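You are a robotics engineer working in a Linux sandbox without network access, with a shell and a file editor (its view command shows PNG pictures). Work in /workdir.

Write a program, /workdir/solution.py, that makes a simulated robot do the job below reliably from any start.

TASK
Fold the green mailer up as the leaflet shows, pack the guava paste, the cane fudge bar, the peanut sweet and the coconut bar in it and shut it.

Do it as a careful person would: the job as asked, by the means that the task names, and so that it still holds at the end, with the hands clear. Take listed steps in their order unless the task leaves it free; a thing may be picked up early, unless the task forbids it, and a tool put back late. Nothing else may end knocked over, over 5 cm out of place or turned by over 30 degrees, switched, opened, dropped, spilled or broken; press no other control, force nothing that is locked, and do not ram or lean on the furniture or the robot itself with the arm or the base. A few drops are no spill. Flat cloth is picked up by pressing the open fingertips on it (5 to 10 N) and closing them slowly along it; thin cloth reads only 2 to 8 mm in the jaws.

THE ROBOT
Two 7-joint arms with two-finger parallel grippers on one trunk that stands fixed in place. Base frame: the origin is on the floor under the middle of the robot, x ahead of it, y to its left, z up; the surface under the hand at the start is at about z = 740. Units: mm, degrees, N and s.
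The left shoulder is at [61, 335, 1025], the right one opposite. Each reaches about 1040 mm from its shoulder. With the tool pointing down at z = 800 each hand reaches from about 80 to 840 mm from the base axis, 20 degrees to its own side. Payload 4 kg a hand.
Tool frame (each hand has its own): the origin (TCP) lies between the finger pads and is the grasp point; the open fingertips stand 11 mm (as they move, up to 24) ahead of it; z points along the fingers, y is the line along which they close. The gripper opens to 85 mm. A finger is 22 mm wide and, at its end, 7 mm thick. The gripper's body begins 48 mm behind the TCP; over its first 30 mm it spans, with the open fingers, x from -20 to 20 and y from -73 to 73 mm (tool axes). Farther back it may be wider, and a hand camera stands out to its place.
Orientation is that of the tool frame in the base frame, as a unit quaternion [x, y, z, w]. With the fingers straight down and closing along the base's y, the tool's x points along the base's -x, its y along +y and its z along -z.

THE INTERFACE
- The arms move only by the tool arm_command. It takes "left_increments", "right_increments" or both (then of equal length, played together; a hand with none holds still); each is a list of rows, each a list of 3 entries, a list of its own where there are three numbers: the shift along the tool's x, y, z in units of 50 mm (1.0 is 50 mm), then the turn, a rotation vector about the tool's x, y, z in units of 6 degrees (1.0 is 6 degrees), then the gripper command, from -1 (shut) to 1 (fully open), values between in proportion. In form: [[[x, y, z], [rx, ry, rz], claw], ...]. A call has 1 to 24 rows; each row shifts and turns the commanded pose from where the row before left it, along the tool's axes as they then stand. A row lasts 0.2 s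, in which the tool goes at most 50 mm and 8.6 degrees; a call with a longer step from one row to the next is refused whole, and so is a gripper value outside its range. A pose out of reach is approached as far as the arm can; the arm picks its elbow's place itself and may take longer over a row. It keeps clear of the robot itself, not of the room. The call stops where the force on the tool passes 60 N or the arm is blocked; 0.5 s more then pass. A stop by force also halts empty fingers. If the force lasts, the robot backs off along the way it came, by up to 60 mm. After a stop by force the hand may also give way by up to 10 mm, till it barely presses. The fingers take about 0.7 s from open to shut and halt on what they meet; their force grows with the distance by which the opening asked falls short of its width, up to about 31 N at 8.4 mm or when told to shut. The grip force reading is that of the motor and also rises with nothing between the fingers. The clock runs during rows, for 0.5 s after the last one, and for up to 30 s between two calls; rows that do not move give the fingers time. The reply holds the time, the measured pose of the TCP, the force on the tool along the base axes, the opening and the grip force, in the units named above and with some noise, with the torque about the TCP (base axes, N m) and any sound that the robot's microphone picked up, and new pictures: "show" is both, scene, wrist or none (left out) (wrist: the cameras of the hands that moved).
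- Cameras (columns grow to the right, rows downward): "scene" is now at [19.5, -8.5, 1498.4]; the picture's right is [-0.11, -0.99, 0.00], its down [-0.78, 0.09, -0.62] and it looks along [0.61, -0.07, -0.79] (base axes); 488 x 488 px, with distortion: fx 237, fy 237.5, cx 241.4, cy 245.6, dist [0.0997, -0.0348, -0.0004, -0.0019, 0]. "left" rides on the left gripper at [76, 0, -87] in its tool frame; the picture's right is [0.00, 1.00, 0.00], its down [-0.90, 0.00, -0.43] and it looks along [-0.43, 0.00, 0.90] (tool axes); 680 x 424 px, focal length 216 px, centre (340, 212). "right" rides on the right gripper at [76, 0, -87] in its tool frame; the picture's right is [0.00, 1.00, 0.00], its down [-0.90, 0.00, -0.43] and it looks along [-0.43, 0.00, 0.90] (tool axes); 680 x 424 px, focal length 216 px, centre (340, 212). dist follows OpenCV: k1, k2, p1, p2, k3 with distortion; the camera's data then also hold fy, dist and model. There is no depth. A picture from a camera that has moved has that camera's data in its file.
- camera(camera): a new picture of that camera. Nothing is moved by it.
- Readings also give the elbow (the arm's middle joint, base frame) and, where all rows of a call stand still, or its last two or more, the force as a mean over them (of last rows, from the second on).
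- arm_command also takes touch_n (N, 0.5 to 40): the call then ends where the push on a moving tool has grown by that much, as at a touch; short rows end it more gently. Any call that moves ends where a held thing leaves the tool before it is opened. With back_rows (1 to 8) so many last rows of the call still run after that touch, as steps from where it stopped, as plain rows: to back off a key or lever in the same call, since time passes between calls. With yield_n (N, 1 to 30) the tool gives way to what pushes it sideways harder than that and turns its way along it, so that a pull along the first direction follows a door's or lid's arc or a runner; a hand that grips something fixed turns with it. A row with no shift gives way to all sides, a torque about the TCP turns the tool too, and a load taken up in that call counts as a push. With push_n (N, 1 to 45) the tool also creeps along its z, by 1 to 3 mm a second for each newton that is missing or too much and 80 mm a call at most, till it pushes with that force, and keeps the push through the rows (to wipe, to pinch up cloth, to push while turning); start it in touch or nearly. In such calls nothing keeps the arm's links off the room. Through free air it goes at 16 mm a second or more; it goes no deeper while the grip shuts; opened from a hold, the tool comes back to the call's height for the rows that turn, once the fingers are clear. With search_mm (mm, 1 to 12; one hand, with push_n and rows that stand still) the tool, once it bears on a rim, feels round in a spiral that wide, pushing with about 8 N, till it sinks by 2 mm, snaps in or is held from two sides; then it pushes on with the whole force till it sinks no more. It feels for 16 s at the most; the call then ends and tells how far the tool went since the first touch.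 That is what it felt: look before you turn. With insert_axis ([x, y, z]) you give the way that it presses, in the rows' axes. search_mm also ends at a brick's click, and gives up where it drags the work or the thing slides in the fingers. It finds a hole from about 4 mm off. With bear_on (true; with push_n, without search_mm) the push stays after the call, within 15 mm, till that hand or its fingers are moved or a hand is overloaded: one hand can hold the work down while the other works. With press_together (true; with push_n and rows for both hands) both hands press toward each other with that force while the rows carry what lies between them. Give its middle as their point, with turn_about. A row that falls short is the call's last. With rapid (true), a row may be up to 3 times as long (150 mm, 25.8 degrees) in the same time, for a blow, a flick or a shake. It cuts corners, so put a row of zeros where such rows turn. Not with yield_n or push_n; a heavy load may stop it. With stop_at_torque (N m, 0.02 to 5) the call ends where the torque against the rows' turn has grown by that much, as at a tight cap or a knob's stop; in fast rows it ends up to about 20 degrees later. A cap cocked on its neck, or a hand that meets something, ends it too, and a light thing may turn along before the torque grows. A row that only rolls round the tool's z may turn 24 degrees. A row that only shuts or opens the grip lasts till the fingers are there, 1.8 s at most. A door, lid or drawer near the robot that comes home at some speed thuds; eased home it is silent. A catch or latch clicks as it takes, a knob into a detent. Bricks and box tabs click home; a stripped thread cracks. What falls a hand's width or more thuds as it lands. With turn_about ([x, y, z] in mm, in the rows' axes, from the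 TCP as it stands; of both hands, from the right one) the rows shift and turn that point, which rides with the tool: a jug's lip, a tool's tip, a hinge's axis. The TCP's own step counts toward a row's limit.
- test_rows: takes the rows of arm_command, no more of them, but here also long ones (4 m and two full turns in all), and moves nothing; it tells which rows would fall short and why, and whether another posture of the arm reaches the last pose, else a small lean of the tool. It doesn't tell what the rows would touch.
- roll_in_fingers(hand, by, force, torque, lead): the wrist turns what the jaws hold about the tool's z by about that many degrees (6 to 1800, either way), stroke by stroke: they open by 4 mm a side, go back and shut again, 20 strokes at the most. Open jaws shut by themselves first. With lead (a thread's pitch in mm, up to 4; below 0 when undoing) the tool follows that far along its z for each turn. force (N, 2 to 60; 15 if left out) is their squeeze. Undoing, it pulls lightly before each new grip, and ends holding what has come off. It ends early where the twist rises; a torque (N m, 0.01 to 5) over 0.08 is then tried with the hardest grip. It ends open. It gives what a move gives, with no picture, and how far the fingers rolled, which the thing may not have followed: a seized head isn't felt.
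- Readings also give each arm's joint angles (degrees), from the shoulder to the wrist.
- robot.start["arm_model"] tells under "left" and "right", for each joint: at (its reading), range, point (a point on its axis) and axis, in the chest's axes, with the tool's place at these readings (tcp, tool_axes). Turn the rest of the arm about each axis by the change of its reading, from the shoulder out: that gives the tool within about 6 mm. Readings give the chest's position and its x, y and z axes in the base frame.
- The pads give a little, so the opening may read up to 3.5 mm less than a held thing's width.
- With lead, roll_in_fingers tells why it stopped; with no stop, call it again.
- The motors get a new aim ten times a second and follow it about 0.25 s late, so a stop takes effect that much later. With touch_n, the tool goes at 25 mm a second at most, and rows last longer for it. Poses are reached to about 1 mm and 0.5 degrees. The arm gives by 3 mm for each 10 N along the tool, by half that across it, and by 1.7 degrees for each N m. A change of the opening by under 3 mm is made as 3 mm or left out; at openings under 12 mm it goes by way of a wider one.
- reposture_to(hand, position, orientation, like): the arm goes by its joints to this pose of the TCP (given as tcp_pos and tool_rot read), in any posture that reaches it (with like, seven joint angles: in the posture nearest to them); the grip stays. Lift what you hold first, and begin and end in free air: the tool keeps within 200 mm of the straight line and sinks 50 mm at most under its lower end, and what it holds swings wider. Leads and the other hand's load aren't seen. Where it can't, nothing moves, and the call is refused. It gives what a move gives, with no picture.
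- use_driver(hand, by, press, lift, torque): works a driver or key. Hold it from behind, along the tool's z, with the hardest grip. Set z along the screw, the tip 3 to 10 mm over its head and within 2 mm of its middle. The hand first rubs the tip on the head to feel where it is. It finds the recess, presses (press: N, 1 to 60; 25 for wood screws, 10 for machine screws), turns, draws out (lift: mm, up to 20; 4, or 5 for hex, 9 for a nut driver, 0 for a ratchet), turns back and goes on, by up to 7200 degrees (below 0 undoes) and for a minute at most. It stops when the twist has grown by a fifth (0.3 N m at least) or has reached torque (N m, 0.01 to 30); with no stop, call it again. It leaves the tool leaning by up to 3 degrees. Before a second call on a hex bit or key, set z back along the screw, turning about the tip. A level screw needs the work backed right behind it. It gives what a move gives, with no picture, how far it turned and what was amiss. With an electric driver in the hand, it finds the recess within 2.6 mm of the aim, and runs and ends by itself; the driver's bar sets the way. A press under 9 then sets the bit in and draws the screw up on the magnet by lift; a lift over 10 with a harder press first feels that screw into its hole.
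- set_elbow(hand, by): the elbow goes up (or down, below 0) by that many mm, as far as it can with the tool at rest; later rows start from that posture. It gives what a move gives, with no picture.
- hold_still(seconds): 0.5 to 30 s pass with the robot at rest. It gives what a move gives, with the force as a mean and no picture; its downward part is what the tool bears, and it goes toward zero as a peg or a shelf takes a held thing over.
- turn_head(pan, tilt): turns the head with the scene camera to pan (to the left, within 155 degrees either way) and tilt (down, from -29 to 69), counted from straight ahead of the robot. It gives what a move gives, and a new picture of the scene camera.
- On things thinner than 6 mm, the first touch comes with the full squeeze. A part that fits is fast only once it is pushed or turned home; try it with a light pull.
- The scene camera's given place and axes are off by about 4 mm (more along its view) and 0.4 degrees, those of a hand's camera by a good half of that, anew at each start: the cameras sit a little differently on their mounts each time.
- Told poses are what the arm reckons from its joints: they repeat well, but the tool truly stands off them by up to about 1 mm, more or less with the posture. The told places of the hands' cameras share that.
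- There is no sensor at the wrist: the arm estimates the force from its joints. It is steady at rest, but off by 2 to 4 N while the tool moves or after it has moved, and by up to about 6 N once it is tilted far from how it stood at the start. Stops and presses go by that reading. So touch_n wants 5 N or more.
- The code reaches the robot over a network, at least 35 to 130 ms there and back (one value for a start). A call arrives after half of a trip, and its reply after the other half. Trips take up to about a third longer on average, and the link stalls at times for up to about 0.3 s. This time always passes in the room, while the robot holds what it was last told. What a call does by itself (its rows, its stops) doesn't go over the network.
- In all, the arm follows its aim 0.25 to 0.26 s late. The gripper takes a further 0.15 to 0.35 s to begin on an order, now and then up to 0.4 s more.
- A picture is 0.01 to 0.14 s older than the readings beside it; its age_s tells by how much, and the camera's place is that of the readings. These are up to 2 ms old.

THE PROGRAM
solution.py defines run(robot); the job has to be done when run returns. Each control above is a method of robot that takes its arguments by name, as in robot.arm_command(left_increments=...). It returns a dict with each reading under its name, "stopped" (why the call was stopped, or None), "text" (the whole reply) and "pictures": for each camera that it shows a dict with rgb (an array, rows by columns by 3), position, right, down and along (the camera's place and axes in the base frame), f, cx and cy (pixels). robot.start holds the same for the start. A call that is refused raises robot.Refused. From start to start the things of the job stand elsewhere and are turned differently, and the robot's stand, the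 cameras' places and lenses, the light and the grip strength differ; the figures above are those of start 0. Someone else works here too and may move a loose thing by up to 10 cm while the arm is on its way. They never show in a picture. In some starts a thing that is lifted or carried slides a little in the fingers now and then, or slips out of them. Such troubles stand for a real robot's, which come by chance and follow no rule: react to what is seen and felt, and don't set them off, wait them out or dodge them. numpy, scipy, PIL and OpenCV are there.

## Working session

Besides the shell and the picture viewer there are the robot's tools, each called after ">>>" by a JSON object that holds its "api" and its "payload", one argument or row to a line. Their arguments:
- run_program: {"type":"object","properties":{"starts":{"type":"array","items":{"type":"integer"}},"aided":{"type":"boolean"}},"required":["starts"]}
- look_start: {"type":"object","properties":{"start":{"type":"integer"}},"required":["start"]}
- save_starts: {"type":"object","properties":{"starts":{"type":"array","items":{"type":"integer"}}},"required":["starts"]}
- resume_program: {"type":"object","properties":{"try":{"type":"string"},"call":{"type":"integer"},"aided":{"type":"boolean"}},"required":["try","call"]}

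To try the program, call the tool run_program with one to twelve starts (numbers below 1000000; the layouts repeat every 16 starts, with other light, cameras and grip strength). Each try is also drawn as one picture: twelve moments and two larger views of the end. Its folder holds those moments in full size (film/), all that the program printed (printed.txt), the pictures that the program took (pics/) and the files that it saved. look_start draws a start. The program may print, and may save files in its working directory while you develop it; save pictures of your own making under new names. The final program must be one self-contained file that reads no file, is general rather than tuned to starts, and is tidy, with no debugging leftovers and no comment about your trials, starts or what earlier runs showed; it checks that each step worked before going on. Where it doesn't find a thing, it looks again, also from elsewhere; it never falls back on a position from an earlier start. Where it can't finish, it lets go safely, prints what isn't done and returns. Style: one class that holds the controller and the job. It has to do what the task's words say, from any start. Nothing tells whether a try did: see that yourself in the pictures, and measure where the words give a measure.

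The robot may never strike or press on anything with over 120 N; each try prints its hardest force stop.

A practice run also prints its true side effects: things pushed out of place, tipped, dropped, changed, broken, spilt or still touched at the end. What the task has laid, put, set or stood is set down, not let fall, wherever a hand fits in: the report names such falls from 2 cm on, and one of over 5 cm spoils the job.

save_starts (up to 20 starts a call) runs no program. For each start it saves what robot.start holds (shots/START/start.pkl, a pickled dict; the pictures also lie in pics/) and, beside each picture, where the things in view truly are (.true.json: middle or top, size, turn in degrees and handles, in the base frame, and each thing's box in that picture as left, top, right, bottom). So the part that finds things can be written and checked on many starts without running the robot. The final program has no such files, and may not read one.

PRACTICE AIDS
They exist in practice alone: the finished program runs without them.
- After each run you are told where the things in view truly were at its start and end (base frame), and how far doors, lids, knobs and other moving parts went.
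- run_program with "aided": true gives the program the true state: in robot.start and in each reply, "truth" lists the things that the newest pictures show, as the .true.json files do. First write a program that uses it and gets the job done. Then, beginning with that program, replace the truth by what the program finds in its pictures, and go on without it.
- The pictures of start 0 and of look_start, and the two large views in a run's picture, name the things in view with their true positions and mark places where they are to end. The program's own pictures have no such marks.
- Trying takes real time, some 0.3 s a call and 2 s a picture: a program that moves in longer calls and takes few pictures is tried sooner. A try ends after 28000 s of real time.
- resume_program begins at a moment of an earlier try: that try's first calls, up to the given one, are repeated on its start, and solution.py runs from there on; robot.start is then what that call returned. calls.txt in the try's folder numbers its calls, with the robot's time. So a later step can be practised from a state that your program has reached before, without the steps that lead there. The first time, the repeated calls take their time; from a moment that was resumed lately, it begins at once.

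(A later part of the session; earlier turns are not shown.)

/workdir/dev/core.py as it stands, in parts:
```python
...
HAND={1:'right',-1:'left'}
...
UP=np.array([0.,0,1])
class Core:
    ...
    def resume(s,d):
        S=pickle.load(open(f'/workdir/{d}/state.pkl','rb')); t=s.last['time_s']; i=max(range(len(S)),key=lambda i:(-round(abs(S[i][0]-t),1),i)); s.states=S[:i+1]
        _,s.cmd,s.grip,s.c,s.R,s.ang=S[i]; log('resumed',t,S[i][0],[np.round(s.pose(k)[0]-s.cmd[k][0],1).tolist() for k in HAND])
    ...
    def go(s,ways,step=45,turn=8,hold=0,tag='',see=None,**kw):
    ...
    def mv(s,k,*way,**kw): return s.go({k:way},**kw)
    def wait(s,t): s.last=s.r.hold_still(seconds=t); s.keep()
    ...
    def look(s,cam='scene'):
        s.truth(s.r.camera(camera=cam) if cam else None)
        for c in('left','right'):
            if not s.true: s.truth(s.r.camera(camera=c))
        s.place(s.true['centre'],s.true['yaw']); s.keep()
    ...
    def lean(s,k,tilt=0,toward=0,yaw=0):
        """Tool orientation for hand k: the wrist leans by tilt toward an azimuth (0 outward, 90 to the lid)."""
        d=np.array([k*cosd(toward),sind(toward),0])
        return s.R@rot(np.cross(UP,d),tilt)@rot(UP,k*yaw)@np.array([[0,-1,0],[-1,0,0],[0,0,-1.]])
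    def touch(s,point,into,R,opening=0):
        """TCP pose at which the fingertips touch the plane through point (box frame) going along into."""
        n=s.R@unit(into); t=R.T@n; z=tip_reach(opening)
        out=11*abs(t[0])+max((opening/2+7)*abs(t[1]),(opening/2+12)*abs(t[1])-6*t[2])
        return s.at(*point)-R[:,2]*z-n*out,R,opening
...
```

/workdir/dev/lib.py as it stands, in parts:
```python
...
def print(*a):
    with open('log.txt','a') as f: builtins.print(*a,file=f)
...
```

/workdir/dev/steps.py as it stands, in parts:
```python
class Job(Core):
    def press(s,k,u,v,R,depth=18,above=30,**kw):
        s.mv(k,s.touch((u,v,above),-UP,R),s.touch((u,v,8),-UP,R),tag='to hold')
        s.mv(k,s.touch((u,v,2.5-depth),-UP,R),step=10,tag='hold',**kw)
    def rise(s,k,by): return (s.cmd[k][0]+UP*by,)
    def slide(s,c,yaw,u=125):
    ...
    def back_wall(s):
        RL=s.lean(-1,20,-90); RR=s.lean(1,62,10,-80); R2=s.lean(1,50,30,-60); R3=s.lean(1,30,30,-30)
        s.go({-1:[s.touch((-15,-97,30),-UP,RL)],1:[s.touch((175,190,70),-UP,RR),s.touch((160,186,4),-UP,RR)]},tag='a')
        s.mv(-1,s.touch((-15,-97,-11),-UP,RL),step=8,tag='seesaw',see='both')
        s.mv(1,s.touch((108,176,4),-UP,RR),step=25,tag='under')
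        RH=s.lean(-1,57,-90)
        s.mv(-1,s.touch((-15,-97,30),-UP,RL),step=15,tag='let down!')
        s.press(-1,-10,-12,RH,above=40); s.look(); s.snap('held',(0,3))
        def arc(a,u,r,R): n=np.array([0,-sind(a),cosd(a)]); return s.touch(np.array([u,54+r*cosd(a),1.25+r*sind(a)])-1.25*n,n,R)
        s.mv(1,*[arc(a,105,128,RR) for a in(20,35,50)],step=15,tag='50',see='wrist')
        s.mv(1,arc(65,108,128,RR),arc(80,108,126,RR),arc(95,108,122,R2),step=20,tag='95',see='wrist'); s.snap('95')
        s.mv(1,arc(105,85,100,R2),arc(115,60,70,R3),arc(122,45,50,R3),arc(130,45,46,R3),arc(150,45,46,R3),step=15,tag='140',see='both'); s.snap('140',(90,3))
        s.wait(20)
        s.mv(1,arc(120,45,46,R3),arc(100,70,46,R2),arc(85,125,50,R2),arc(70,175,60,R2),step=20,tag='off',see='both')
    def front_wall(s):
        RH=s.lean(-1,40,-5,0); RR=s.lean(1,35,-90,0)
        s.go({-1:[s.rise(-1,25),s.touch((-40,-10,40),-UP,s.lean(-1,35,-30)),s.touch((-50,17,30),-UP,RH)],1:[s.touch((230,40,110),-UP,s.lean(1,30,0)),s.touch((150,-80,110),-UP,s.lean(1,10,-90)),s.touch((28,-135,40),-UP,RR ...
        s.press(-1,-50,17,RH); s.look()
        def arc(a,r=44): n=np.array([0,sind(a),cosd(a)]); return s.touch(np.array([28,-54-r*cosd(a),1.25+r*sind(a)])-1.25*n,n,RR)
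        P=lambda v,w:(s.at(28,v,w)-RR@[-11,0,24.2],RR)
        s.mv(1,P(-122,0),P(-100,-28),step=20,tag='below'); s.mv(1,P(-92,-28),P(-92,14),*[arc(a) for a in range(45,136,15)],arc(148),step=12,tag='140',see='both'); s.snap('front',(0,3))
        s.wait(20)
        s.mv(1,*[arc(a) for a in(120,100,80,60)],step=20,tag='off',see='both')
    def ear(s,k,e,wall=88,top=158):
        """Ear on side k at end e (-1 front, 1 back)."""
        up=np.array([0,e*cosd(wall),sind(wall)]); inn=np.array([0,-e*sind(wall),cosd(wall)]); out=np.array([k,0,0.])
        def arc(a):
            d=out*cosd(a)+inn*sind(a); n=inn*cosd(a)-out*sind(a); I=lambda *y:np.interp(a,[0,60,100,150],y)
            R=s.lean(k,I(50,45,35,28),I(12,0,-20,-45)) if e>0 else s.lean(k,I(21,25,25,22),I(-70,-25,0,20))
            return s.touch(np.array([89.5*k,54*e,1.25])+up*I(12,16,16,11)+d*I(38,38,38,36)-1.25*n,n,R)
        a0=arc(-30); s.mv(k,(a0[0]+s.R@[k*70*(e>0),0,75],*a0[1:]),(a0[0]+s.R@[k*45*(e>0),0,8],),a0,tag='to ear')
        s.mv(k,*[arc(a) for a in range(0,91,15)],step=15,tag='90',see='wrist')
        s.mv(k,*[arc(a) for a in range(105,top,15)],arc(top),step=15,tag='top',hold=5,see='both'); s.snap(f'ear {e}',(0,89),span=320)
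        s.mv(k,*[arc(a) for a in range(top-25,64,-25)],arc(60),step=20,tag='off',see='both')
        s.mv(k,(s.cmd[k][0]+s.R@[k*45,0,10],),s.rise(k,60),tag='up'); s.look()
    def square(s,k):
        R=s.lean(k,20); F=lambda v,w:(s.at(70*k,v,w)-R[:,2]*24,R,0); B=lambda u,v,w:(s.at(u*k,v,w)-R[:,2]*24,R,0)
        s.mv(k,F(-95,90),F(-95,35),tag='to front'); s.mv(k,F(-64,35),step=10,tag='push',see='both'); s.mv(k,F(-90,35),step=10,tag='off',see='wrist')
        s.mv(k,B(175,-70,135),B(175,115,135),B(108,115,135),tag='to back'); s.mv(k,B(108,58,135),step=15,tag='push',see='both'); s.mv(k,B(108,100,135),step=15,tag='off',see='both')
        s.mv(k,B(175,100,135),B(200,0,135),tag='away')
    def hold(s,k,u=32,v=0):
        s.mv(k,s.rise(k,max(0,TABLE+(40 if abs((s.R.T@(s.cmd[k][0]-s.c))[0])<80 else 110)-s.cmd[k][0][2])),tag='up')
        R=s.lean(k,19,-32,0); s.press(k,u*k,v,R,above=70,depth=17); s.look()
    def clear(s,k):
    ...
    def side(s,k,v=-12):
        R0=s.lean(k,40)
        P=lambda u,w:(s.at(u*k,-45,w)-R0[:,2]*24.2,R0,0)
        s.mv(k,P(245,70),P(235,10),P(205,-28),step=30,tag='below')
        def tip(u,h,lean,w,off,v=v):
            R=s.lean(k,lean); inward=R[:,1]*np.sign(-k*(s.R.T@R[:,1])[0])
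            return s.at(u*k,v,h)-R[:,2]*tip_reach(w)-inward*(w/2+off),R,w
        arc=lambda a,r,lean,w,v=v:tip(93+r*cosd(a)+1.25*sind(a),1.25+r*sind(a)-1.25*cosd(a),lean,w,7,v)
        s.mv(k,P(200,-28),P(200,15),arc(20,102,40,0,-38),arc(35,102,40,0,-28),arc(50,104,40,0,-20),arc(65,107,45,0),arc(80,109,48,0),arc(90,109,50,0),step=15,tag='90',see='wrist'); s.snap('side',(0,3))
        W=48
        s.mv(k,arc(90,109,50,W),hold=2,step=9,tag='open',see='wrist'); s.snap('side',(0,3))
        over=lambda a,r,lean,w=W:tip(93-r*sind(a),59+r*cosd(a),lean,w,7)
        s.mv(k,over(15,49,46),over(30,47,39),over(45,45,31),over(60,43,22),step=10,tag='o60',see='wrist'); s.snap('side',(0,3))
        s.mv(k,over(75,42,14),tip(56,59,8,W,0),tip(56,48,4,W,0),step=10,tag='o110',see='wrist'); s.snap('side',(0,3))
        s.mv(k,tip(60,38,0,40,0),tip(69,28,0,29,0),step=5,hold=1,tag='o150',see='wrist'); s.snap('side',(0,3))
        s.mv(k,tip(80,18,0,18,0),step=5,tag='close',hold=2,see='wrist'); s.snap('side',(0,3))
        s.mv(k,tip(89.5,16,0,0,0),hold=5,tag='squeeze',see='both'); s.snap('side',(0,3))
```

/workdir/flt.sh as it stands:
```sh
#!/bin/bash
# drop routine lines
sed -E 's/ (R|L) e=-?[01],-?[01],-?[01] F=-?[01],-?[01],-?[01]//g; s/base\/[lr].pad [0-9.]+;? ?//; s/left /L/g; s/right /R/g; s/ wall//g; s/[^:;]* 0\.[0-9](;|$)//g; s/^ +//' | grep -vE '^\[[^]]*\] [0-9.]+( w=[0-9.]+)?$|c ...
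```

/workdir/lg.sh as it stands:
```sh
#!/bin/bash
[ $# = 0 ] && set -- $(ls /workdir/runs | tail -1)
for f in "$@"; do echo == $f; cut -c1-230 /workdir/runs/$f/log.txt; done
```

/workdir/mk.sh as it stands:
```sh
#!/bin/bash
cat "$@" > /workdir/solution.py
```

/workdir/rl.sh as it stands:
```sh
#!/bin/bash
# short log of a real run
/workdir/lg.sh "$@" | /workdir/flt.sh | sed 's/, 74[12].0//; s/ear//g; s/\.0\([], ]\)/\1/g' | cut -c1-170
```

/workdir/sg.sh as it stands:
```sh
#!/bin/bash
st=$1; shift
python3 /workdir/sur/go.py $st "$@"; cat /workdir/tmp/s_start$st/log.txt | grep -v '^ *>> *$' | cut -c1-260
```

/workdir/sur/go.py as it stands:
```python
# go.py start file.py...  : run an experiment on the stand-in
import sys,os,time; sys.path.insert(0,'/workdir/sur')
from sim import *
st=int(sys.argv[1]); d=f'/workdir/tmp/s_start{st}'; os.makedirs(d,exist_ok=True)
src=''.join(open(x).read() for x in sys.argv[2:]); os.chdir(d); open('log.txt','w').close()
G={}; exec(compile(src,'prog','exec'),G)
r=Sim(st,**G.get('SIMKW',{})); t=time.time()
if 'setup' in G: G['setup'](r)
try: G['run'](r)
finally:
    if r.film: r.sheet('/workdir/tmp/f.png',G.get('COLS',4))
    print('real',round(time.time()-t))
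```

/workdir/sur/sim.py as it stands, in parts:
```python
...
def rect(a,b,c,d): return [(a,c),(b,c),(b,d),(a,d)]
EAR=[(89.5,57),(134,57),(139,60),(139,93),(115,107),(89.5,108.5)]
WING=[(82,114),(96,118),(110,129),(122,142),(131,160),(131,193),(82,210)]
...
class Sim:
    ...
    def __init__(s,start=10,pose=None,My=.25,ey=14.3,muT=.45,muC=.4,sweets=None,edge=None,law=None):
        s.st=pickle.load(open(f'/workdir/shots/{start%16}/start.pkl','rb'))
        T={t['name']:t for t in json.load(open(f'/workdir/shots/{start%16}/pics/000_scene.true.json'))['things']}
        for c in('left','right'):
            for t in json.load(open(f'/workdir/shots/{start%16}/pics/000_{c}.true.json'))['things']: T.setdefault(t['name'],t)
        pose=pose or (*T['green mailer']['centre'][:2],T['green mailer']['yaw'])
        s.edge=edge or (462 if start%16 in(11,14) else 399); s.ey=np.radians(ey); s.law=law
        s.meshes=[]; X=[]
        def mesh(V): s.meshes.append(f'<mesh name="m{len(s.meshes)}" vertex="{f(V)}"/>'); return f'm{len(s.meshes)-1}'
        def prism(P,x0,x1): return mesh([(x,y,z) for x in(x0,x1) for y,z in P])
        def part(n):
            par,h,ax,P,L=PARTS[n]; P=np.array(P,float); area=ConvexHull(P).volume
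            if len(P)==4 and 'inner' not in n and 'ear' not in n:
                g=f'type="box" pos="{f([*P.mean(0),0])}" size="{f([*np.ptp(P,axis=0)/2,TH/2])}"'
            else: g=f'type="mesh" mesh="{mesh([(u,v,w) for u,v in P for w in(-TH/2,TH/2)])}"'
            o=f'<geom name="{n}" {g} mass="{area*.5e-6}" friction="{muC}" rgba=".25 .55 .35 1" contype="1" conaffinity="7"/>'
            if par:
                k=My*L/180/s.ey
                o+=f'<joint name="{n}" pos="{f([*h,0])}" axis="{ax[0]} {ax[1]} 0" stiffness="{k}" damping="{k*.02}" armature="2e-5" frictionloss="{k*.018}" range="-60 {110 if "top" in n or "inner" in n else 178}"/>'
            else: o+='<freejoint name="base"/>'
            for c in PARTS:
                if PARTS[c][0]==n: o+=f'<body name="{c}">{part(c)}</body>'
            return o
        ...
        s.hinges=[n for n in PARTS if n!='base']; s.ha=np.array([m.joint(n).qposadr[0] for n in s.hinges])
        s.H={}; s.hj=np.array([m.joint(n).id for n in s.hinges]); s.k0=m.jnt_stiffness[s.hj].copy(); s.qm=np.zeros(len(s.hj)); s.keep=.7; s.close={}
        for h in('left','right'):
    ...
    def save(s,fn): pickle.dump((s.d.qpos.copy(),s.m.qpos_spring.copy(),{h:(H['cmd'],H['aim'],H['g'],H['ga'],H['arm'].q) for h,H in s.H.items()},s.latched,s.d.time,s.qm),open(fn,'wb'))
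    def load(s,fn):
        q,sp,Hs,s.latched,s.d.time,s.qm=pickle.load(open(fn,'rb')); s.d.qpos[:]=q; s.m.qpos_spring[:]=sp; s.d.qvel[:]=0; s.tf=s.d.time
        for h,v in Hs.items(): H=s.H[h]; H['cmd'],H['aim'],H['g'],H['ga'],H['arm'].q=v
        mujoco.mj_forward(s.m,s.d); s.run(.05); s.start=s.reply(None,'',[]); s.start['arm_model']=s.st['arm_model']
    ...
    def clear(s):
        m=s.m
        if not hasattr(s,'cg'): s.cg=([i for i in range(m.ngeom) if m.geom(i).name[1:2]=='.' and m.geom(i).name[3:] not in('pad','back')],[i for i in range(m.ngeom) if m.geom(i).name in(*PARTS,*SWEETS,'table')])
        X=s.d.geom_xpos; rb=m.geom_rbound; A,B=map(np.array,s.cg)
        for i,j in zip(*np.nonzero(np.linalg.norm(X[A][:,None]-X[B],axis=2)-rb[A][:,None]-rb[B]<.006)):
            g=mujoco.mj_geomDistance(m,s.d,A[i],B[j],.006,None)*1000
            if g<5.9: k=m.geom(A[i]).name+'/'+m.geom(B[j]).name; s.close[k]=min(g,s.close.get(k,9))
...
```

```bash
cd /workdir; ./rl.sh | grep -E '^=|F=.*[0-9]{2}|>>' | tail -n +10
```

```text
= [449, 1] -90 Rlidwin=12 fro=-2 bac=10 lid=5
= [449, 1] -90 Rlidwin=20 fro=-2 bac=40 lid=8
= [449, 1] -90 Rlidwin=15 fro=-2 bac=86 lid=8
= [449, 1] -90 lid=-4 bac=140 fro=-2 Rbac=-10 Rlidwin=8 Lbac=-10
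= [450, 0] -90 fro=-2 bac=83 Rlidwin=8
[hold] 59.9 L e=-0,1,16 F=-5,-4,35
= [449, 0] -90 bac=82 fro=-2
= [450, 0] -89 fro=140 Lfro=-8 bac=82 Rfro=-8
= [451, 0] -89 fro=84 bac=82
[hold] 94.2 L e=-0,1,15 F=-5,-7,27
= [450, 0] -89 fro=84 bac=81
= [450, 0] -89 Rbac=88 fro=84 bac=83 Rlidwin=8
= [451, 0] -89 Rbac=153 fro=84 bac=75 Rlidwin=8
= [451, 0] -89 Rbac=82 fro=84 bac=75 Rlidwin=8
= [451, 0] -89 Rlidwin=8 fro=84 Rbac=82 bac=75
= [451, 0] -89 Rfro=88 Rbac=82 fro=85 bac=75 Rlidwin=8
= [451, 0] -89 Rfro=153 fro=81 bac=75 Rlidwin=8
= [451, 0] -89 Rfro=81 fro=80 bac=75 Rbac=82
= [451, 0] -89 fro=80 bac=75 Rfro=81 Rbac=82 Rlidwin=8
[hold] 127.8 R e=0,1,14 F=6,-7,30
= [450, 3] -89 Rfro=78 fro=80 bac=75 Rlidwin=8
= [450, 3] -89 Lbac=88 Rbac=81 Rfro=78 fro=80 bac=83
= [450, 3] -89 Lbac=153 Rfro=78 Rbac=81 fro=80 bac=78
= [450, 3] -89 Lbac=82 Rfro=78 Rbac=81 fro=80 bac=78
= [450, 3] -89 Rfro=78 Rbac=81 fro=80 bac=78 Lbac=82
= [450, 3] -89 Lfro=88 Lbac=82 Rfro=78 Rbac=81 fro=84 bac=78
= [450, 3] -89 Lfro=152 Rfro=78 Rbac=81 Lbac=82 fro=82 bac=78
= [450, 3] -89 Lfro=81 Rfro=78 Rbac=81 fro=81 bac=78 Lbac=82
= [450, 3] -89 Rfro=78 Rbac=81 fro=81 bac=78 Lfro=81 Lbac=82
= [450, 3] -89 Lfro=81 Rfro=78 fro=93 bac=78 Lbac=82 Rlidwin=8
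= [450, 3] -89 Rfro=78 Lfro=81 Rbac=81 fro=84 bac=78 Lbac=82 Rlidwin=8
= [450, 3] -89 Llidwin=1 Rbac=81 Rfro=78 bac=93 fro=84 lid=1 Rlidwin=8 Lbac=82
= [450, 3] -89 Llidwin=1 Rfro=78 Rbac=81 fro=84 bac=84 lid=1 Rlidwin=8
[press] 169.2 R e=1,1,8 F=3,-5,16 L e=-0,2,8 F=-1,-5,19
[slide] 170.4 R e=-1,8,8 F=0,7,11 L e=-1,9,8 F=1,6,16
= [421, -2] -90 Rbac=81 Lbac=82 Rfro=78 Lfro=81
[slide] 171.2 R e=0,7,8 F=4,6,16 L e=1,9,8 F=1,6,15
= [415, -1] -90 Rbac=81 Lbac=82 Rfro=78 Lfro=81
[hold] 178.1 L e=-1,2,14 F=-4,-6,29
= [412, 0] -91 tilt 8 Lbac=82 Lfro=81 bac=81 fro=84 Llidwin=1 Rbac=81 Rfro=78
[below] 180.7 R e=13,2,5 F=24,-3,19
= [421, 4] -86 Rinn=32 Lfro=81 fro=81 Rtop=10 Lbac=77 bac=76 Rfro=85 Rout=70 Rlidwin=8
= [421, 3] -86 Rinn=28 Rtop=8 Lfro=81 fro=80 Lbac=77 bac=76 Rfro=86 Rout=74 Rbac=84
[o60] 188.1 R e=-0,-0,2 F=1,2,2 w=48.3
= [421, 3] -86 Rtop=21 Rinn=43 Rfro=94 Rout=91 Lfro=81 fro=80 Lbac=77 bac=76 Rbac=93
[o110] 189.4 R e=-1,0,2 F=-0,-1,2 w=48.3
= [421, 3] -86 Rtop=32 Rinn=83 Rfro=92 Rout=91 Lfro=81 fro=80 Lbac=77 bac=76 Rbac=92
[o150] 191 R e=-1,0,1 F=-1,-2,3 w=29.2
= [421, 3] -86 Rfro=90 Rtop=29 Rinn=122 Rout=90 Lfro=81 Rbac=90 fro=80 Lbac=77 bac=76
[close] 192.6 R e=-5,-0,7 F=-5,-3,12 w=21.6
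= [421, 3] -86 tilt 2 Rfro=90 Rinn=123 Rtop=38 Rout=90 Rbac=90 Lfro=81 fro=80 bac=77 Lbac=77
[squeeze] 194.4 R e=-2,-1,6 F=-1,-3,13 w=15.1
= [421, 3] -86 tilt 4 Rfro=90 Rinn=123 Rtop=50 Rout=90 Rbac=90 bac=78 Lfro=81 Lbac=77 fro=80
[release] 196.7 R e=-3,-0,6 F=-2,-0,1 w=25.1
= [421, 3] -86 Rfro=90 Rinn=120 Rtop=43 Rout=90 Rbac=90 Lfro=81 fro=80 Lbac=77 bac=79
= [421, 3] -86 Rinn=71 Lfro=81 fro=80 Lbac=77 bac=79 Rfro=81 Rtop=24 Rout=51 Rbac=82
```

```bash
cd /workdir; awk '$2>160 && $2<170' runs/013_start10/calls.txt; ./lg.sh | grep -E '^\[' | awk '$0~/16[0-9]\.[0-9] /' | cut -c1-40; python3 - <<'EOF'
s=open('dev/steps.py').read()
s=s.replace("P(245,70),P(235,10),P(205,-28),step=30","P(250,70),P(240,-12),P(224,-28),step=30")
s=s.replace("s.mv(k,P(200,-28),P(200,15),","s.mv(k,P(204,-28),P(200,15),")
s=s.replace("def hold(s,k,u=32,v=0)","def hold(s,k,u=32,v=3)").replace("s.lean(k,19,-32,0)","s.lean(k,19,-25,0)")
open('dev/steps.py','w').write(s)
s=open('sur/sim.py').read()
s=s.replace("else 399)","else 407)").replace('110 if "top"','120 if "top"')
open('sur/sim.py','w').write(s)
EOF
python3 -c "
import json
for t in json.load(open('shots/10/pics/000_scene.true.json'))['things']:
    if 'mailer' in t['name']: print({k:v for k,v in t.items() if k not in ('box',)})
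" | cut -c1-220 | head -8
```

```text
65 161.0 s arm_command
66 162.2 s arm_command
67 163.8 s arm_command
68 165.8 s arm_command
69 167.8 s arm_command
70 169.2 s arm_command
[push] 161.0 L e=-0,1,1 F=1,1,-0
[off] 162.2 L e=-0,2,0 F=1,-2,0
[away] 163.8 L e=-1,1,2 F=1,0,-2
[clear] 165.8 R e=-0,0,1 F=-1,0,-1
[over] 167.8 R e=0,1,1 F=0,-2,0 L e=-1,2
[press] 169.2 R e=1,1,8 F=3,-5,16 L e=-0
{'name': 'green mailer', 'centre': [569.0, -45.0, 741.0], 'size': [186.0, 108.0, 3.0], 'yaw': -87.0, 'tilt': 0, 'foot_top_z': [740.0, 743.0]}
{'name': 'green mailer inside', 'top': [573.0, -44.0, 743.0], 'size': [142.0, 81.0], 'yaw': -87.0}
{'name': 'green mailer right front ear', 'centre': [494.0, -163.0, 741.0], 'handles': [[499.0, -181.0, 741.0]], 'moves': 'turns', 'axis': [-1.0, -0.05, 0.0], 'pivot': [491.0, -139.0, 741.0], 'now': -0.0, 'shut_open': [90
{'name': 'green mailer right inner wall', 'centre': [580.0, -231.0, 741.0], 'handles': [[581.0, -252.0, 741.0]], 'moves': 'turns', 'axis': [-1.0, -0.05, 0.0], 'pivot': [578.0, -203.0, 741.0], 'now': 0.0, 'shut_open': [90
{'name': 'green mailer right wall top', 'centre': [578.0, -199.0, 741.0], 'moves': 'turns', 'axis': [-1.0, -0.05, 0.0], 'pivot': [578.0, -196.0, 741.0], 'now': 0.0, 'shut_open': [90.0, 0.0]}
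{'name': 'green mailer right outer wall', 'centre': [576.0, -167.0, 741.0], 'moves': 'turns', 'axis': [-1.0, -0.05, 0.0], 'pivot': [575.0, -138.0, 741.0], 'now': -0.0, 'shut_open': [90.0, 0.0]}
{'name': 'green mailer left inner wall', 'centre': [559.0, 142.0, 741.0], 'handles': [[558.0, 162.0, 741.0]], 'moves': 'turns', 'axis': [1.0, 0.05, 0.0], 'pivot': [561.0, 113.0, 741.0], 'now': 0.0, 'shut_open': [90.0, 0.
{'name': 'green mailer right back ear', 'centre': [657.0, -154.0, 741.0], 'handles': [[654.0, -172.0, 741.0]], 'moves': 'turns', 'axis': [-1.0, -0.05, 0.0], 'pivot': [658.0, -130.0, 741.0], 'now': 0.0, 'shut_open': [90.0
```

```bash
cd /workdir; cat > dev/r6.py <<'EOF'
def run(robot):
    j=Job(robot); j.resume('runs/013_start10'); j.look()
    j.slide((427,0),-90,175); j.mv(1,j.touch((230,-10,130),-UP,j.lean(1,15))); j.hold(-1); j.side(1)
    j.mv(1,(None,None,25),hold=3,tag='release',see='both'); j.mv(1,j.rise(1,70),tag='up',see='both')
EOF
./mk.sh dev/core.py dev/steps.py dev/r6.py
```

```text
(no output)
```

>>> {"api": "resume_program", "payload": {
  "try": "013_start10",
  "call": 68,
  "aided": true
}}

```text
start 10: the program ran to its end; ended at 198 s after 21 calls; force stops 0; side effects: sweet box is still touched; picture: runs/014_start10/film.png
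truly, at the start (base frame, mm): green mailer middle [569.0, -45.0, 741.0], turned -87.0 degrees; guava paste middle [524.0, 336.0, 750.0], turned -89.0 degrees; green mailer inside top [573.0, -44.0, 743.0], turned -87.0 degrees; cane fudge bar middle [772.0, 323.0, 750.0], turned -90.0 degrees; peanut sweet middle [505.0, -361.0, 749.0], turned 149.0 degrees; coconut bar middle [772.0, -266.0, 749.0], turned 136.0 degrees; green mailer right front ear middle [494.0, -163.0, 741.0], turned to -0.0 degrees (shut 90.0, open 0.0); green mailer right inner wall middle [580.0, -231.0, 741.0], turned to 0.0 degrees (shut 90.0, open 0.0); green mailer right wall top middle [578.0, -199.0, 741.0], turned to 0.0 degrees (shut 90.0, open 0.0); green mailer right outer wall middle [576.0, -167.0, 741.0], turned to -0.0 degrees (shut 90.0, open 0.0); green mailer left inner wall middle [559.0, 142.0, 741.0], turned to 0.0 degrees (shut 90.0, open 0.0); green mailer right back ear middle [657.0, -154.0, 741.0], turned to 0.0 degrees (shut 90.0, open 0.0); green mailer front wall middle [487.0, -49.0, 741.0], turned to 0.0 degrees (shut 90.0, open 0.0); green mailer left wall top middle [561.0, 110.0, 741.0], turned to 0.0 degrees (shut 90.0, open 0.0); green mailer left front ear middle [482.0, 64.0, 741.0], turned to -0.0 degrees (shut 90.0, open 0.0); green mailer left outer wall middle [563.0, 78.0, 741.0], turned to -0.0 degrees (shut 90.0, open 0.0)
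truly, at the end (base frame, mm): green mailer middle [426.0, 0.0, 741.0], turned -90.0 degrees; guava paste middle [524.0, 336.0, 750.0], turned -89.0 degrees; green mailer inside top [430.0, 0.0, 743.0], turned -90.0 degrees; cane fudge bar middle [772.0, 323.0, 750.0], turned -90.0 degrees; peanut sweet middle [505.0, -361.0, 749.0], turned 149.0 degrees; coconut bar middle [772.0, -266.0, 749.0], turned 136.0 degrees; green mailer right inner wall middle [425.0, -106.0, 808.0], turned to 59.5 degrees (shut 90.0, open 0.0); green mailer left back ear middle [461.0, 93.0, 772.0], turned to 81.5 degrees (shut 90.0, open 0.0); green mailer left front ear middle [392.0, 93.0, 772.0], turned to 81.2 degrees (shut 90.0, open 0.0); green mailer back wall middle [484.0, -1.0, 770.0], turned to 81.6 degrees (shut 90.0, open 0.0); green mailer front wall middle [368.0, 0.0, 770.0], turned to 81.6 degrees (shut 90.0, open 0.0); green mailer right wall top middle [425.0, -130.0, 790.0], turned to 38.2 degrees (shut 90.0, open 0.0); green mailer right lid wing middle [492.0, -104.0, 852.0], turned to 8.2 degrees (shut 90.0, open 0.0); green mailer right front ear middle [391.0, -94.0, 772.0], turned to 81.3 degrees (shut 90.0, open 0.0); green mailer left outer wall middle [427.0, 122.0, 742.0], turned to 0.0 degrees (shut 90.0, open 0.0); green mailer right outer wall middle [425.0, -112.0, 764.0], turned to 50.7 degrees (shut 90.0, open 0.0)
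truly, parts that move: green mailer right front ear turns from 90 (shut) to 0 (open) degrees: -0 at the start, -13.2 to 152.8 on the way, 81.3 at the end; green mailer right inner wall turns from 90 (shut) to 0 (open) degrees: 0 at the start, 0 to 110.8 on the way, 59.5 at the end; green mailer right wall top turns from 90 (shut) to 0 (open) degrees: 0 at the start, -0.2 to 71.3 on the way, 38.2 at the end; green mailer right outer wall turns from 90 (shut) to 0 (open) degrees: -0 at the start, -0 to 90.7 on the way, 50.7 at the end; green mailer left inner wall turns from 90 (shut) to 0 (open) degrees: 0 at the start, 0 to 0.2 on the way, 0.1 at the end; green mailer right back ear turns from 90 (shut) to 0 (open) degrees: 0 at the start, -14.8 to 152.8 on the way, 89.3 at the end; green mailer front wall turns from 90 (shut) to 0 (open) degrees: 0 at the start, -1.9 to 141.2 on the way, 81.6 at the end; green mailer left wall top turns from 90 (shut) to 0 (open) degrees: 0 at the start, -0.2 to 0.3 on the way, -0.1 at the end
```

```bash
cd /workdir; ./rl.sh | grep -E '^=|F=.*[0-9]{2}|>>|w=' | sed 's/ L[a-z]*=[0-9]*//g; s/Rlidwin=8//'| tail -n +6
```

```text
[slide] 170.9 R e=-0,8,8 F=1,6,15 L e=-0,8,8 F=0,7,14
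= [428, 0] -90 Rbac=81 Rfro=78
[hold] 177.7 L e=-0,1,15 F=-2,-5,29
= [426, 0] -90 bac=82 fro=84 lid=1 Rbac=81 Rfro=78
= [426, 0] -90 Rinn=7 Rtop=8 bac=80 fro=80  Rout=83 Rfro=88
[open] 186.3 R e=0,0,1 F=1,2,1 w=48.3
= [426, 0] -90 Rinn=5 Rtop=6 bac=80 fro=80 Rout=85 Rfro=88 
[o60] 188.4 R e=0,0,2 F=1,1,2 w=48.3
= [426, 0] -90 Rtop=47 Rinn=13 Rout=91 Rfro=92 bac=80 fro=80 Rbac=92 
[o110] 189.7 R e=-0,1,2 F=0,-0,2 w=48.9
= [426, 0] -90 Rtop=58 Rinn=54 Rout=90 Rfro=91 Rbac=91 bac=81 fro=81
= [426, 0] -90 Rtop=71 Rinn=78 Rout=88 Rfro=89 Rbac=89 bac=81 fro=81
[close] 193.1 R e=0,0,1 F=-3,0,1 w=16.7
= [426, 0] -90 Rinn=101 Rout=89 Rtop=71 Rfro=89 Rbac=89 bac=81 fro=81
[squeeze] 194.9 R e=1,-0,2 F=2,-3,3 w=9.2
= [426, 0] -90 Rinn=111 Rout=90 Rtop=69 Rfro=90 Rbac=90 bac=81 fro=81
[release] 197.2 R e=1,-1,2 F=-2,-1,0 w=25.7
= [426, 0] -90 Rinn=104 Rout=89 Rtop=64 Rfro=89 Rbac=89 bac=82 fro=82
= [426, 0] -90 Rinn=60 bac=82 fro=82 Rtop=38  Rfro=81 Rout=51
```

```bash
cd /workdir; python3 - <<'EOF'
s=open('dev/steps.py').read()
s=s.replace("RH=s.lean(-1,57,-90)","RH=s.lean(-1,57,-75,15)").replace("s.press(-1,-10,-12,RH,above=40)","s.press(-1,-42,-20,RH,above=40)")
s=s.replace("arc(150,45,46,R3)","arc(145,45,46,R3),arc(159,45,46,R3)").replace("arc(148),step","arc(147),arc(157),step").replace("s.wait(20)","s.wait(16)")
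s=s.replace("wall=88,top=158","wall=88,top=174").replace("[0,60,100,150]","[0,60,100,160]").replace("arc(-30)","arc(-36)")
open('dev/steps.py','w').write(s)
s=open('sur/sim.py').read()
s=s.replace("(115,107),(89.5,108.5)","(115,108.3),(89.5,108.5)").replace("s.keep=.7","s.keep=.67")
open('sur/sim.py','w').write(s)
EOF
cat > dev/r4.py <<'EOF'
def run(robot):
    j=Job(robot); j.look(None)
    j.slide((457,0),-90); j.back_wall(); j.front_wall()
    j.mv(1,j.rise(1,70),tag='up'); j.hold(-1); j.mv(1,j.touch((220,0,110),-UP,j.lean(1,30,0)),tag='round')
    j.ear(1,1); j.ear(1,-1); j.clear(-1); j.hold(1); j.ear(-1,1); j.ear(-1,-1); j.square(-1)
    j.clear(1); j.slide((427,0),-90,175); j.mv(1,j.touch((230,-10,130),-UP,j.lean(1,15))); j.hold(-1); j.side(1)
    j.clear(-1); j.look(); j.side(-1)
    j.go({k:[(None,None,25)] for k in HAND},hold=3,tag='release',see='both'); j.go({k:[j.rise(k,70)] for k in HAND},tag='up',see='both')
    if j.sur: robot.save('sides.pkl')
EOF
./sg.sh 10 dev/core.py dev/steps.py dev/r4.py > tmp/o0.txt; cat tmp/o0.txt | ./flt.sh | cut -c1-200 > tmp/o.txt; grep -E 'WARN|stop' tmp/o.txt | sort | uniq -c; grep -E '^=' tmp/o.txt | sed -n '8,$p' | sed 's/, 741.[0-9]//; s/ear//g; s/tilt 0.1//' | awk 'NR%4==1';  grep -E 'contacts' tmp/o.txt | tr ';' '\n' | sed 's/.*contacts://' | grep -E '[lr]\.(plug|cam|coup|link|foll|driv|palm|body|wrist|vis)' | sort | awk '{k=$0; sub(/ [0-9.]+ *$/,"",k); if($NF>m[k])m[k]=$NF} END{for(k in m)print k,m[k]}'
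```

```text
      1 >> WARN Lj4 limit
      1 >> WARN Lj4 limit; Lj5 limit
     16 >> WARN Lj5 limit
      1 >> WARN click left
      1 >> WARN click right
= [453.3, 1.2] -90.2  bac=89 lid=7 Rlidwin=5
= [454.1, -0.2] -90.0 fro=145 bac=81 lid=-1 Rfro=-3 Lfro=-3
= [455.6, -0.7] -89.4 fro=84 bac=78 Rbac=169
= [455.7, -0.6] -89.4 fro=78 bac=84 Rfro=169 Rbac=88
= [455.2, 0.7] -89.4 fro=86 bac=92 Rfro=80 Rbac=88 Lbac=88
= [455.4, 0.6] -89.6 fro=92 bac=85 Rfro=80 Rbac=88 Lfro=88 Lbac=88
= [455.3, 0.5] -89.6 fro=92 bac=85 Rfro=80 Rbac=88 Lfro=89 Lbac=88
= [426.4, -0.9] -89.8 fro=84 bac=85 Rfro=88 Rbac=88 Rtop=-1 Rinn=1 Lfro=89 Lbac=88 Ltop=-1 Linn=1
= [426.3, -1.2] -89.7  fro=86 bac=85 Rfro=90 Rbac=90 Rout=90 Rtop=48 Rinn=12 Lfro=81 Lbac=88
= [426.3, -1.3] -89.7  fro=89 bac=88 Rfro=89 Rbac=89 Rout=90 Rtop=103 Rinn=79 Lfro=81 Lbac=88
= [426.7, -0.3] -89.9 fro=86 bac=87 Rfro=89 Rbac=89 Rout=89 Rtop=95 Rinn=87 Lfro=90 Lbac=90 Lout=90 Ltop=50 Linn=11
= [426.7, -0.3] -89.8  fro=89 bac=89 Rfro=89 Rbac=89 Rout=89 Rtop=93 Rinn=88 Lfro=89 Lbac=89 Lout=90 Ltop=104 Linn=77
 r.coupler/Rfront ear 2.3
 l.coupler/Lfront ear 2.4
 r.coupler/Rlid w w
 l.plug/tuck flap 2.1
```

```bash
cd /workdir; python3 - <<'EOF'
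s=open('dev/r4.py').read()
s=s.replace("j.mv(1,j.touch((230,-10,130),-UP,j.lean(1,15))); j.hold(-1); j.side(1)\n    j.clear(-1); j.look(); j.side(-1)","j.mv(-1,j.touch((-230,-10,130),-UP,j.lean(-1,15))); j.hold(1); j.side(-1)\n    j.clear(1); j.look(); j.side(1)")
open('dev/r4.py','w').write(s)
s=open('dev/steps.py').read()
s=s.replace("def hold(s,k,u=32,v=3)","def hold(s,k,u=28,v=3)").replace("s.lean(k,19,-25,0)","s.lean(k,18,-25,0)")
open('dev/steps.py','w').write(s)
EOF
./sg.sh 10 dev/core.py dev/steps.py dev/r4.py > tmp/o0.txt; cat tmp/o0.txt | ./flt.sh | cut -c1-200 > tmp/o.txt; grep -E 'WARN|stop' tmp/o.txt | sort | uniq -c; tail -1 tmp/o.txt; ./mk.sh dev/core.py dev/steps.py dev/r4.py
```

```text
      1 >> WARN Lj4 limit
      1 >> WARN Lj4 limit; Lj5 limit
     13 >> WARN Lj5 limit
      1 >> WARN click left
      1 >> WARN click right
      1 >> WARN hands 0mm apart l.bcoupler/r.acoupler
= [426.7, -1.3, 741.2] -89.8 fro=85 bac=85 Rfroear=89 Rbacear=89 Rout=90 Rtop=90 Rinn=90 Lfroear=89 Lbacear=89 Lout=90 Ltop=90 Linn=90
```

>>> {"api": "run_program", "payload": {
  "starts": [10,26],
  "aided": true
}}

```text
start 10: the program ran to its end; ended at 212 s after 98 calls; force stops 0; side effects: sweet box right inner is still touched; sweet box left inner is still touched; sweet box front is still touched; picture: runs/015_start10/film.png
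truly, at the start (base frame, mm): green mailer middle [569.0, -45.0, 741.0], turned -87.0 degrees; guava paste middle [524.0, 336.0, 750.0], turned -89.0 degrees; green mailer inside top [573.0, -44.0, 743.0], turned -87.0 degrees; cane fudge bar middle [772.0, 323.0, 750.0], turned -90.0 degrees; peanut sweet middle [505.0, -361.0, 749.0], turned 149.0 degrees; coconut bar middle [772.0, -266.0, 749.0], turned 136.0 degrees; green mailer right front ear middle [494.0, -163.0, 741.0], turned to -0.0 degrees (shut 90.0, open 0.0); green mailer right inner wall middle [580.0, -231.0, 741.0], turned to 0.0 degrees (shut 90.0, open 0.0); green mailer right wall top middle [578.0, -199.0, 741.0], turned to 0.0 degrees (shut 90.0, open 0.0); green mailer right outer wall middle [576.0, -167.0, 741.0], turned to -0.0 degrees (shut 90.0, open 0.0); green mailer left inner wall middle [559.0, 142.0, 741.0], turned to 0.0 degrees (shut 90.0, open 0.0); green mailer right back ear middle [657.0, -154.0, 741.0], turned to 0.0 degrees (shut 90.0, open 0.0); green mailer front wall middle [487.0, -49.0, 741.0], turned to 0.0 degrees (shut 90.0, open 0.0); green mailer left wall top middle [561.0, 110.0, 741.0], turned to 0.0 degrees (shut 90.0, open 0.0); green mailer left front ear middle [482.0, 64.0, 741.0], turned to -0.0 degrees (shut 90.0, open 0.0); green mailer left outer wall middle [563.0, 78.0, 741.0], turned to -0.0 degrees (shut 90.0, open 0.0)
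truly, at the end (base frame, mm): green mailer middle [395.0, -1.0, 793.0], turned -92.0 degrees; guava paste middle [524.0, 336.0, 750.0], turned -89.0 degrees; cane fudge bar middle [772.0, 323.0, 750.0], turned -90.0 degrees; peanut sweet middle [505.0, -361.0, 749.0], turned 149.0 degrees; coconut bar middle [772.0, -266.0, 749.0], turned 136.0 degrees; green mailer left front ear middle [397.0, 88.0, 839.0], turned to 89.3 degrees (shut 90.0, open 0.0); green mailer right front ear middle [392.0, -92.0, 834.0], turned to 89.3 degrees (shut 90.0, open 0.0); green mailer left wall top middle [440.0, 88.0, 835.0], turned to 88.5 degrees (shut 90.0, open 0.0); green mailer right wall top middle [435.0, -94.0, 829.0], turned to 96.4 degrees (shut 90.0, open 0.0); green mailer left outer wall middle [419.0, 92.0, 815.0], turned to 88.8 degrees (shut 90.0, open 0.0); green mailer left inner wall middle [420.0, 77.0, 816.0], turned to 75.6 degrees (shut 90.0, open 0.0); green mailer right inner wall middle [416.0, -78.0, 812.0], turned to 61.7 degrees (shut 90.0, open 0.0); green mailer right outer wall middle [414.0, -96.0, 810.0], turned to 88.9 degrees (shut 90.0, open 0.0); green mailer front wall middle [378.0, -2.0, 853.0], turned to 86.9 degrees (shut 90.0, open 0.0); green mailer right lid wing middle [514.0, -108.0, 822.0], turned to 8.2 degrees (shut 90.0, open 0.0); green mailer left lid wing middle [521.0, 98.0, 825.0], turned to 1.4 degrees (shut 90.0, open 0.0)
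truly, parts that move: green mailer right front ear turns from 90 (shut) to 0 (open) degrees: -0 at the start, -25.7 to 170.7 on the way, 89.3 at the end; green mailer right inner wall turns from 90 (shut) to 0 (open) degrees: 0 at the start, 0 to 63 on the way, 61.7 at the end; green mailer right wall top turns from 90 (shut) to 0 (open) degrees: 0 at the start, -0.3 to 98.5 on the way, 96.4 at the end; green mailer right outer wall turns from 90 (shut) to 0 (open) degrees: -0 at the start, -0 to 90.4 on the way, 88.9 at the end; green mailer left inner wall turns from 90 (shut) to 0 (open) degrees: 0 at the start, 0 to 75.6 on the way, 75.6 at the end; green mailer right back ear turns from 90 (shut) to 0 (open) degrees: 0 at the start, -26.8 to 169.4 on the way, 89.3 at the end; green mailer front wall turns from 90 (shut) to 0 (open) degrees: 0 at the start, -2.1 to 145.5 on the way, 86.9 at the end; green mailer left wall top turns from 90 (shut) to 0 (open) degrees: 0 at the start, -0.2 to 97.7 on the way, 88.5 at the end

start 26: the program ran to its end; ended at 205 s after 98 calls; force stops 0; side effects: sweet box on the floor; picture: runs/015_start26/film.png
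truly, at the start (base frame, mm): green mailer middle [569.0, -45.0, 741.0], turned -87.0 degrees; guava paste middle [524.0, 336.0, 750.0], turned -89.0 degrees; green mailer inside top [573.0, -44.0, 743.0], turned -87.0 degrees; cane fudge bar middle [772.0, 323.0, 750.0], turned -90.0 degrees; peanut sweet middle [505.0, -361.0, 749.0], turned 149.0 degrees; coconut bar middle [772.0, -266.0, 749.0], turned 136.0 degrees; green mailer left inner wall middle [559.0, 142.0, 741.0], turned to 0.0 degrees (shut 90.0, open 0.0); green mailer left wall top middle [561.0, 110.0, 741.0], turned to 0.0 degrees (shut 90.0, open 0.0); green mailer left outer wall middle [563.0, 78.0, 741.0], turned to -0.0 degrees (shut 90.0, open 0.0); green mailer left front ear middle [482.0, 64.0, 741.0], turned to -0.0 degrees (shut 90.0, open 0.0); green mailer right front ear middle [494.0, -163.0, 741.0], turned to -0.0 degrees (shut 90.0, open 0.0); green mailer left back ear middle [645.0, 73.0, 741.0], turned to 0.0 degrees (shut 90.0, open 0.0); green mailer right inner wall middle [580.0, -231.0, 741.0], turned to 0.0 degrees (shut 90.0, open 0.0); green mailer right wall top middle [578.0, -199.0, 741.0], turned to 0.0 degrees (shut 90.0, open 0.0); green mailer right outer wall middle [576.0, -167.0, 741.0], turned to -0.0 degrees (shut 90.0, open 0.0); green mailer front wall middle [487.0, -49.0, 741.0], turned to 0.0 degrees (shut 90.0, open 0.0)
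truly, at the end (base frame, mm): green mailer middle [484.0, 60.0, 63.0], turned -113.0 degrees; guava paste middle [524.0, 336.0, 750.0], turned -89.0 degrees; green mailer inside top [488.0, 59.0, 63.0], turned -113.0 degrees; cane fudge bar middle [772.0, 323.0, 750.0], turned -90.0 degrees; peanut sweet middle [505.0, -361.0, 749.0], turned 149.0 degrees
truly, parts that move: green mailer left inner wall turns from 90 (shut) to 0 (open) degrees: 0 at the start, 0 to 77.2 on the way, 77.2 at the end; green mailer left wall top turns from 90 (shut) to 0 (open) degrees: 0 at the start, -0.1 to 97.6 on the way, 83.6 at the end; green mailer left outer wall turns from 90 (shut) to 0 (open) degrees: -0 at the start, -0 to 90.5 on the way, 88.5 at the end; green mailer left front ear turns from 90 (shut) to 0 (open) degrees: -0 at the start, -26.6 to 172 on the way, 89.3 at the end; green mailer right front ear turns from 90 (shut) to 0 (open) degrees: -0 at the start, -26.6 to 172 on the way, 89.3 at the end; green mailer left back ear turns from 90 (shut) to 0 (open) degrees: 0 at the start, -27.9 to 169.5 on the way, 89.3 at the end; green mailer right inner wall turns from 90 (shut) to 0 (open) degrees: 0 at the start, 0 to 64.7 on the way, 64.1 at the end; green mailer right wall top turns from 90 (shut) to 0 (open) degrees: 0 at the start, -0.3 to 98.6 on the way, 92.7 at the end
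```

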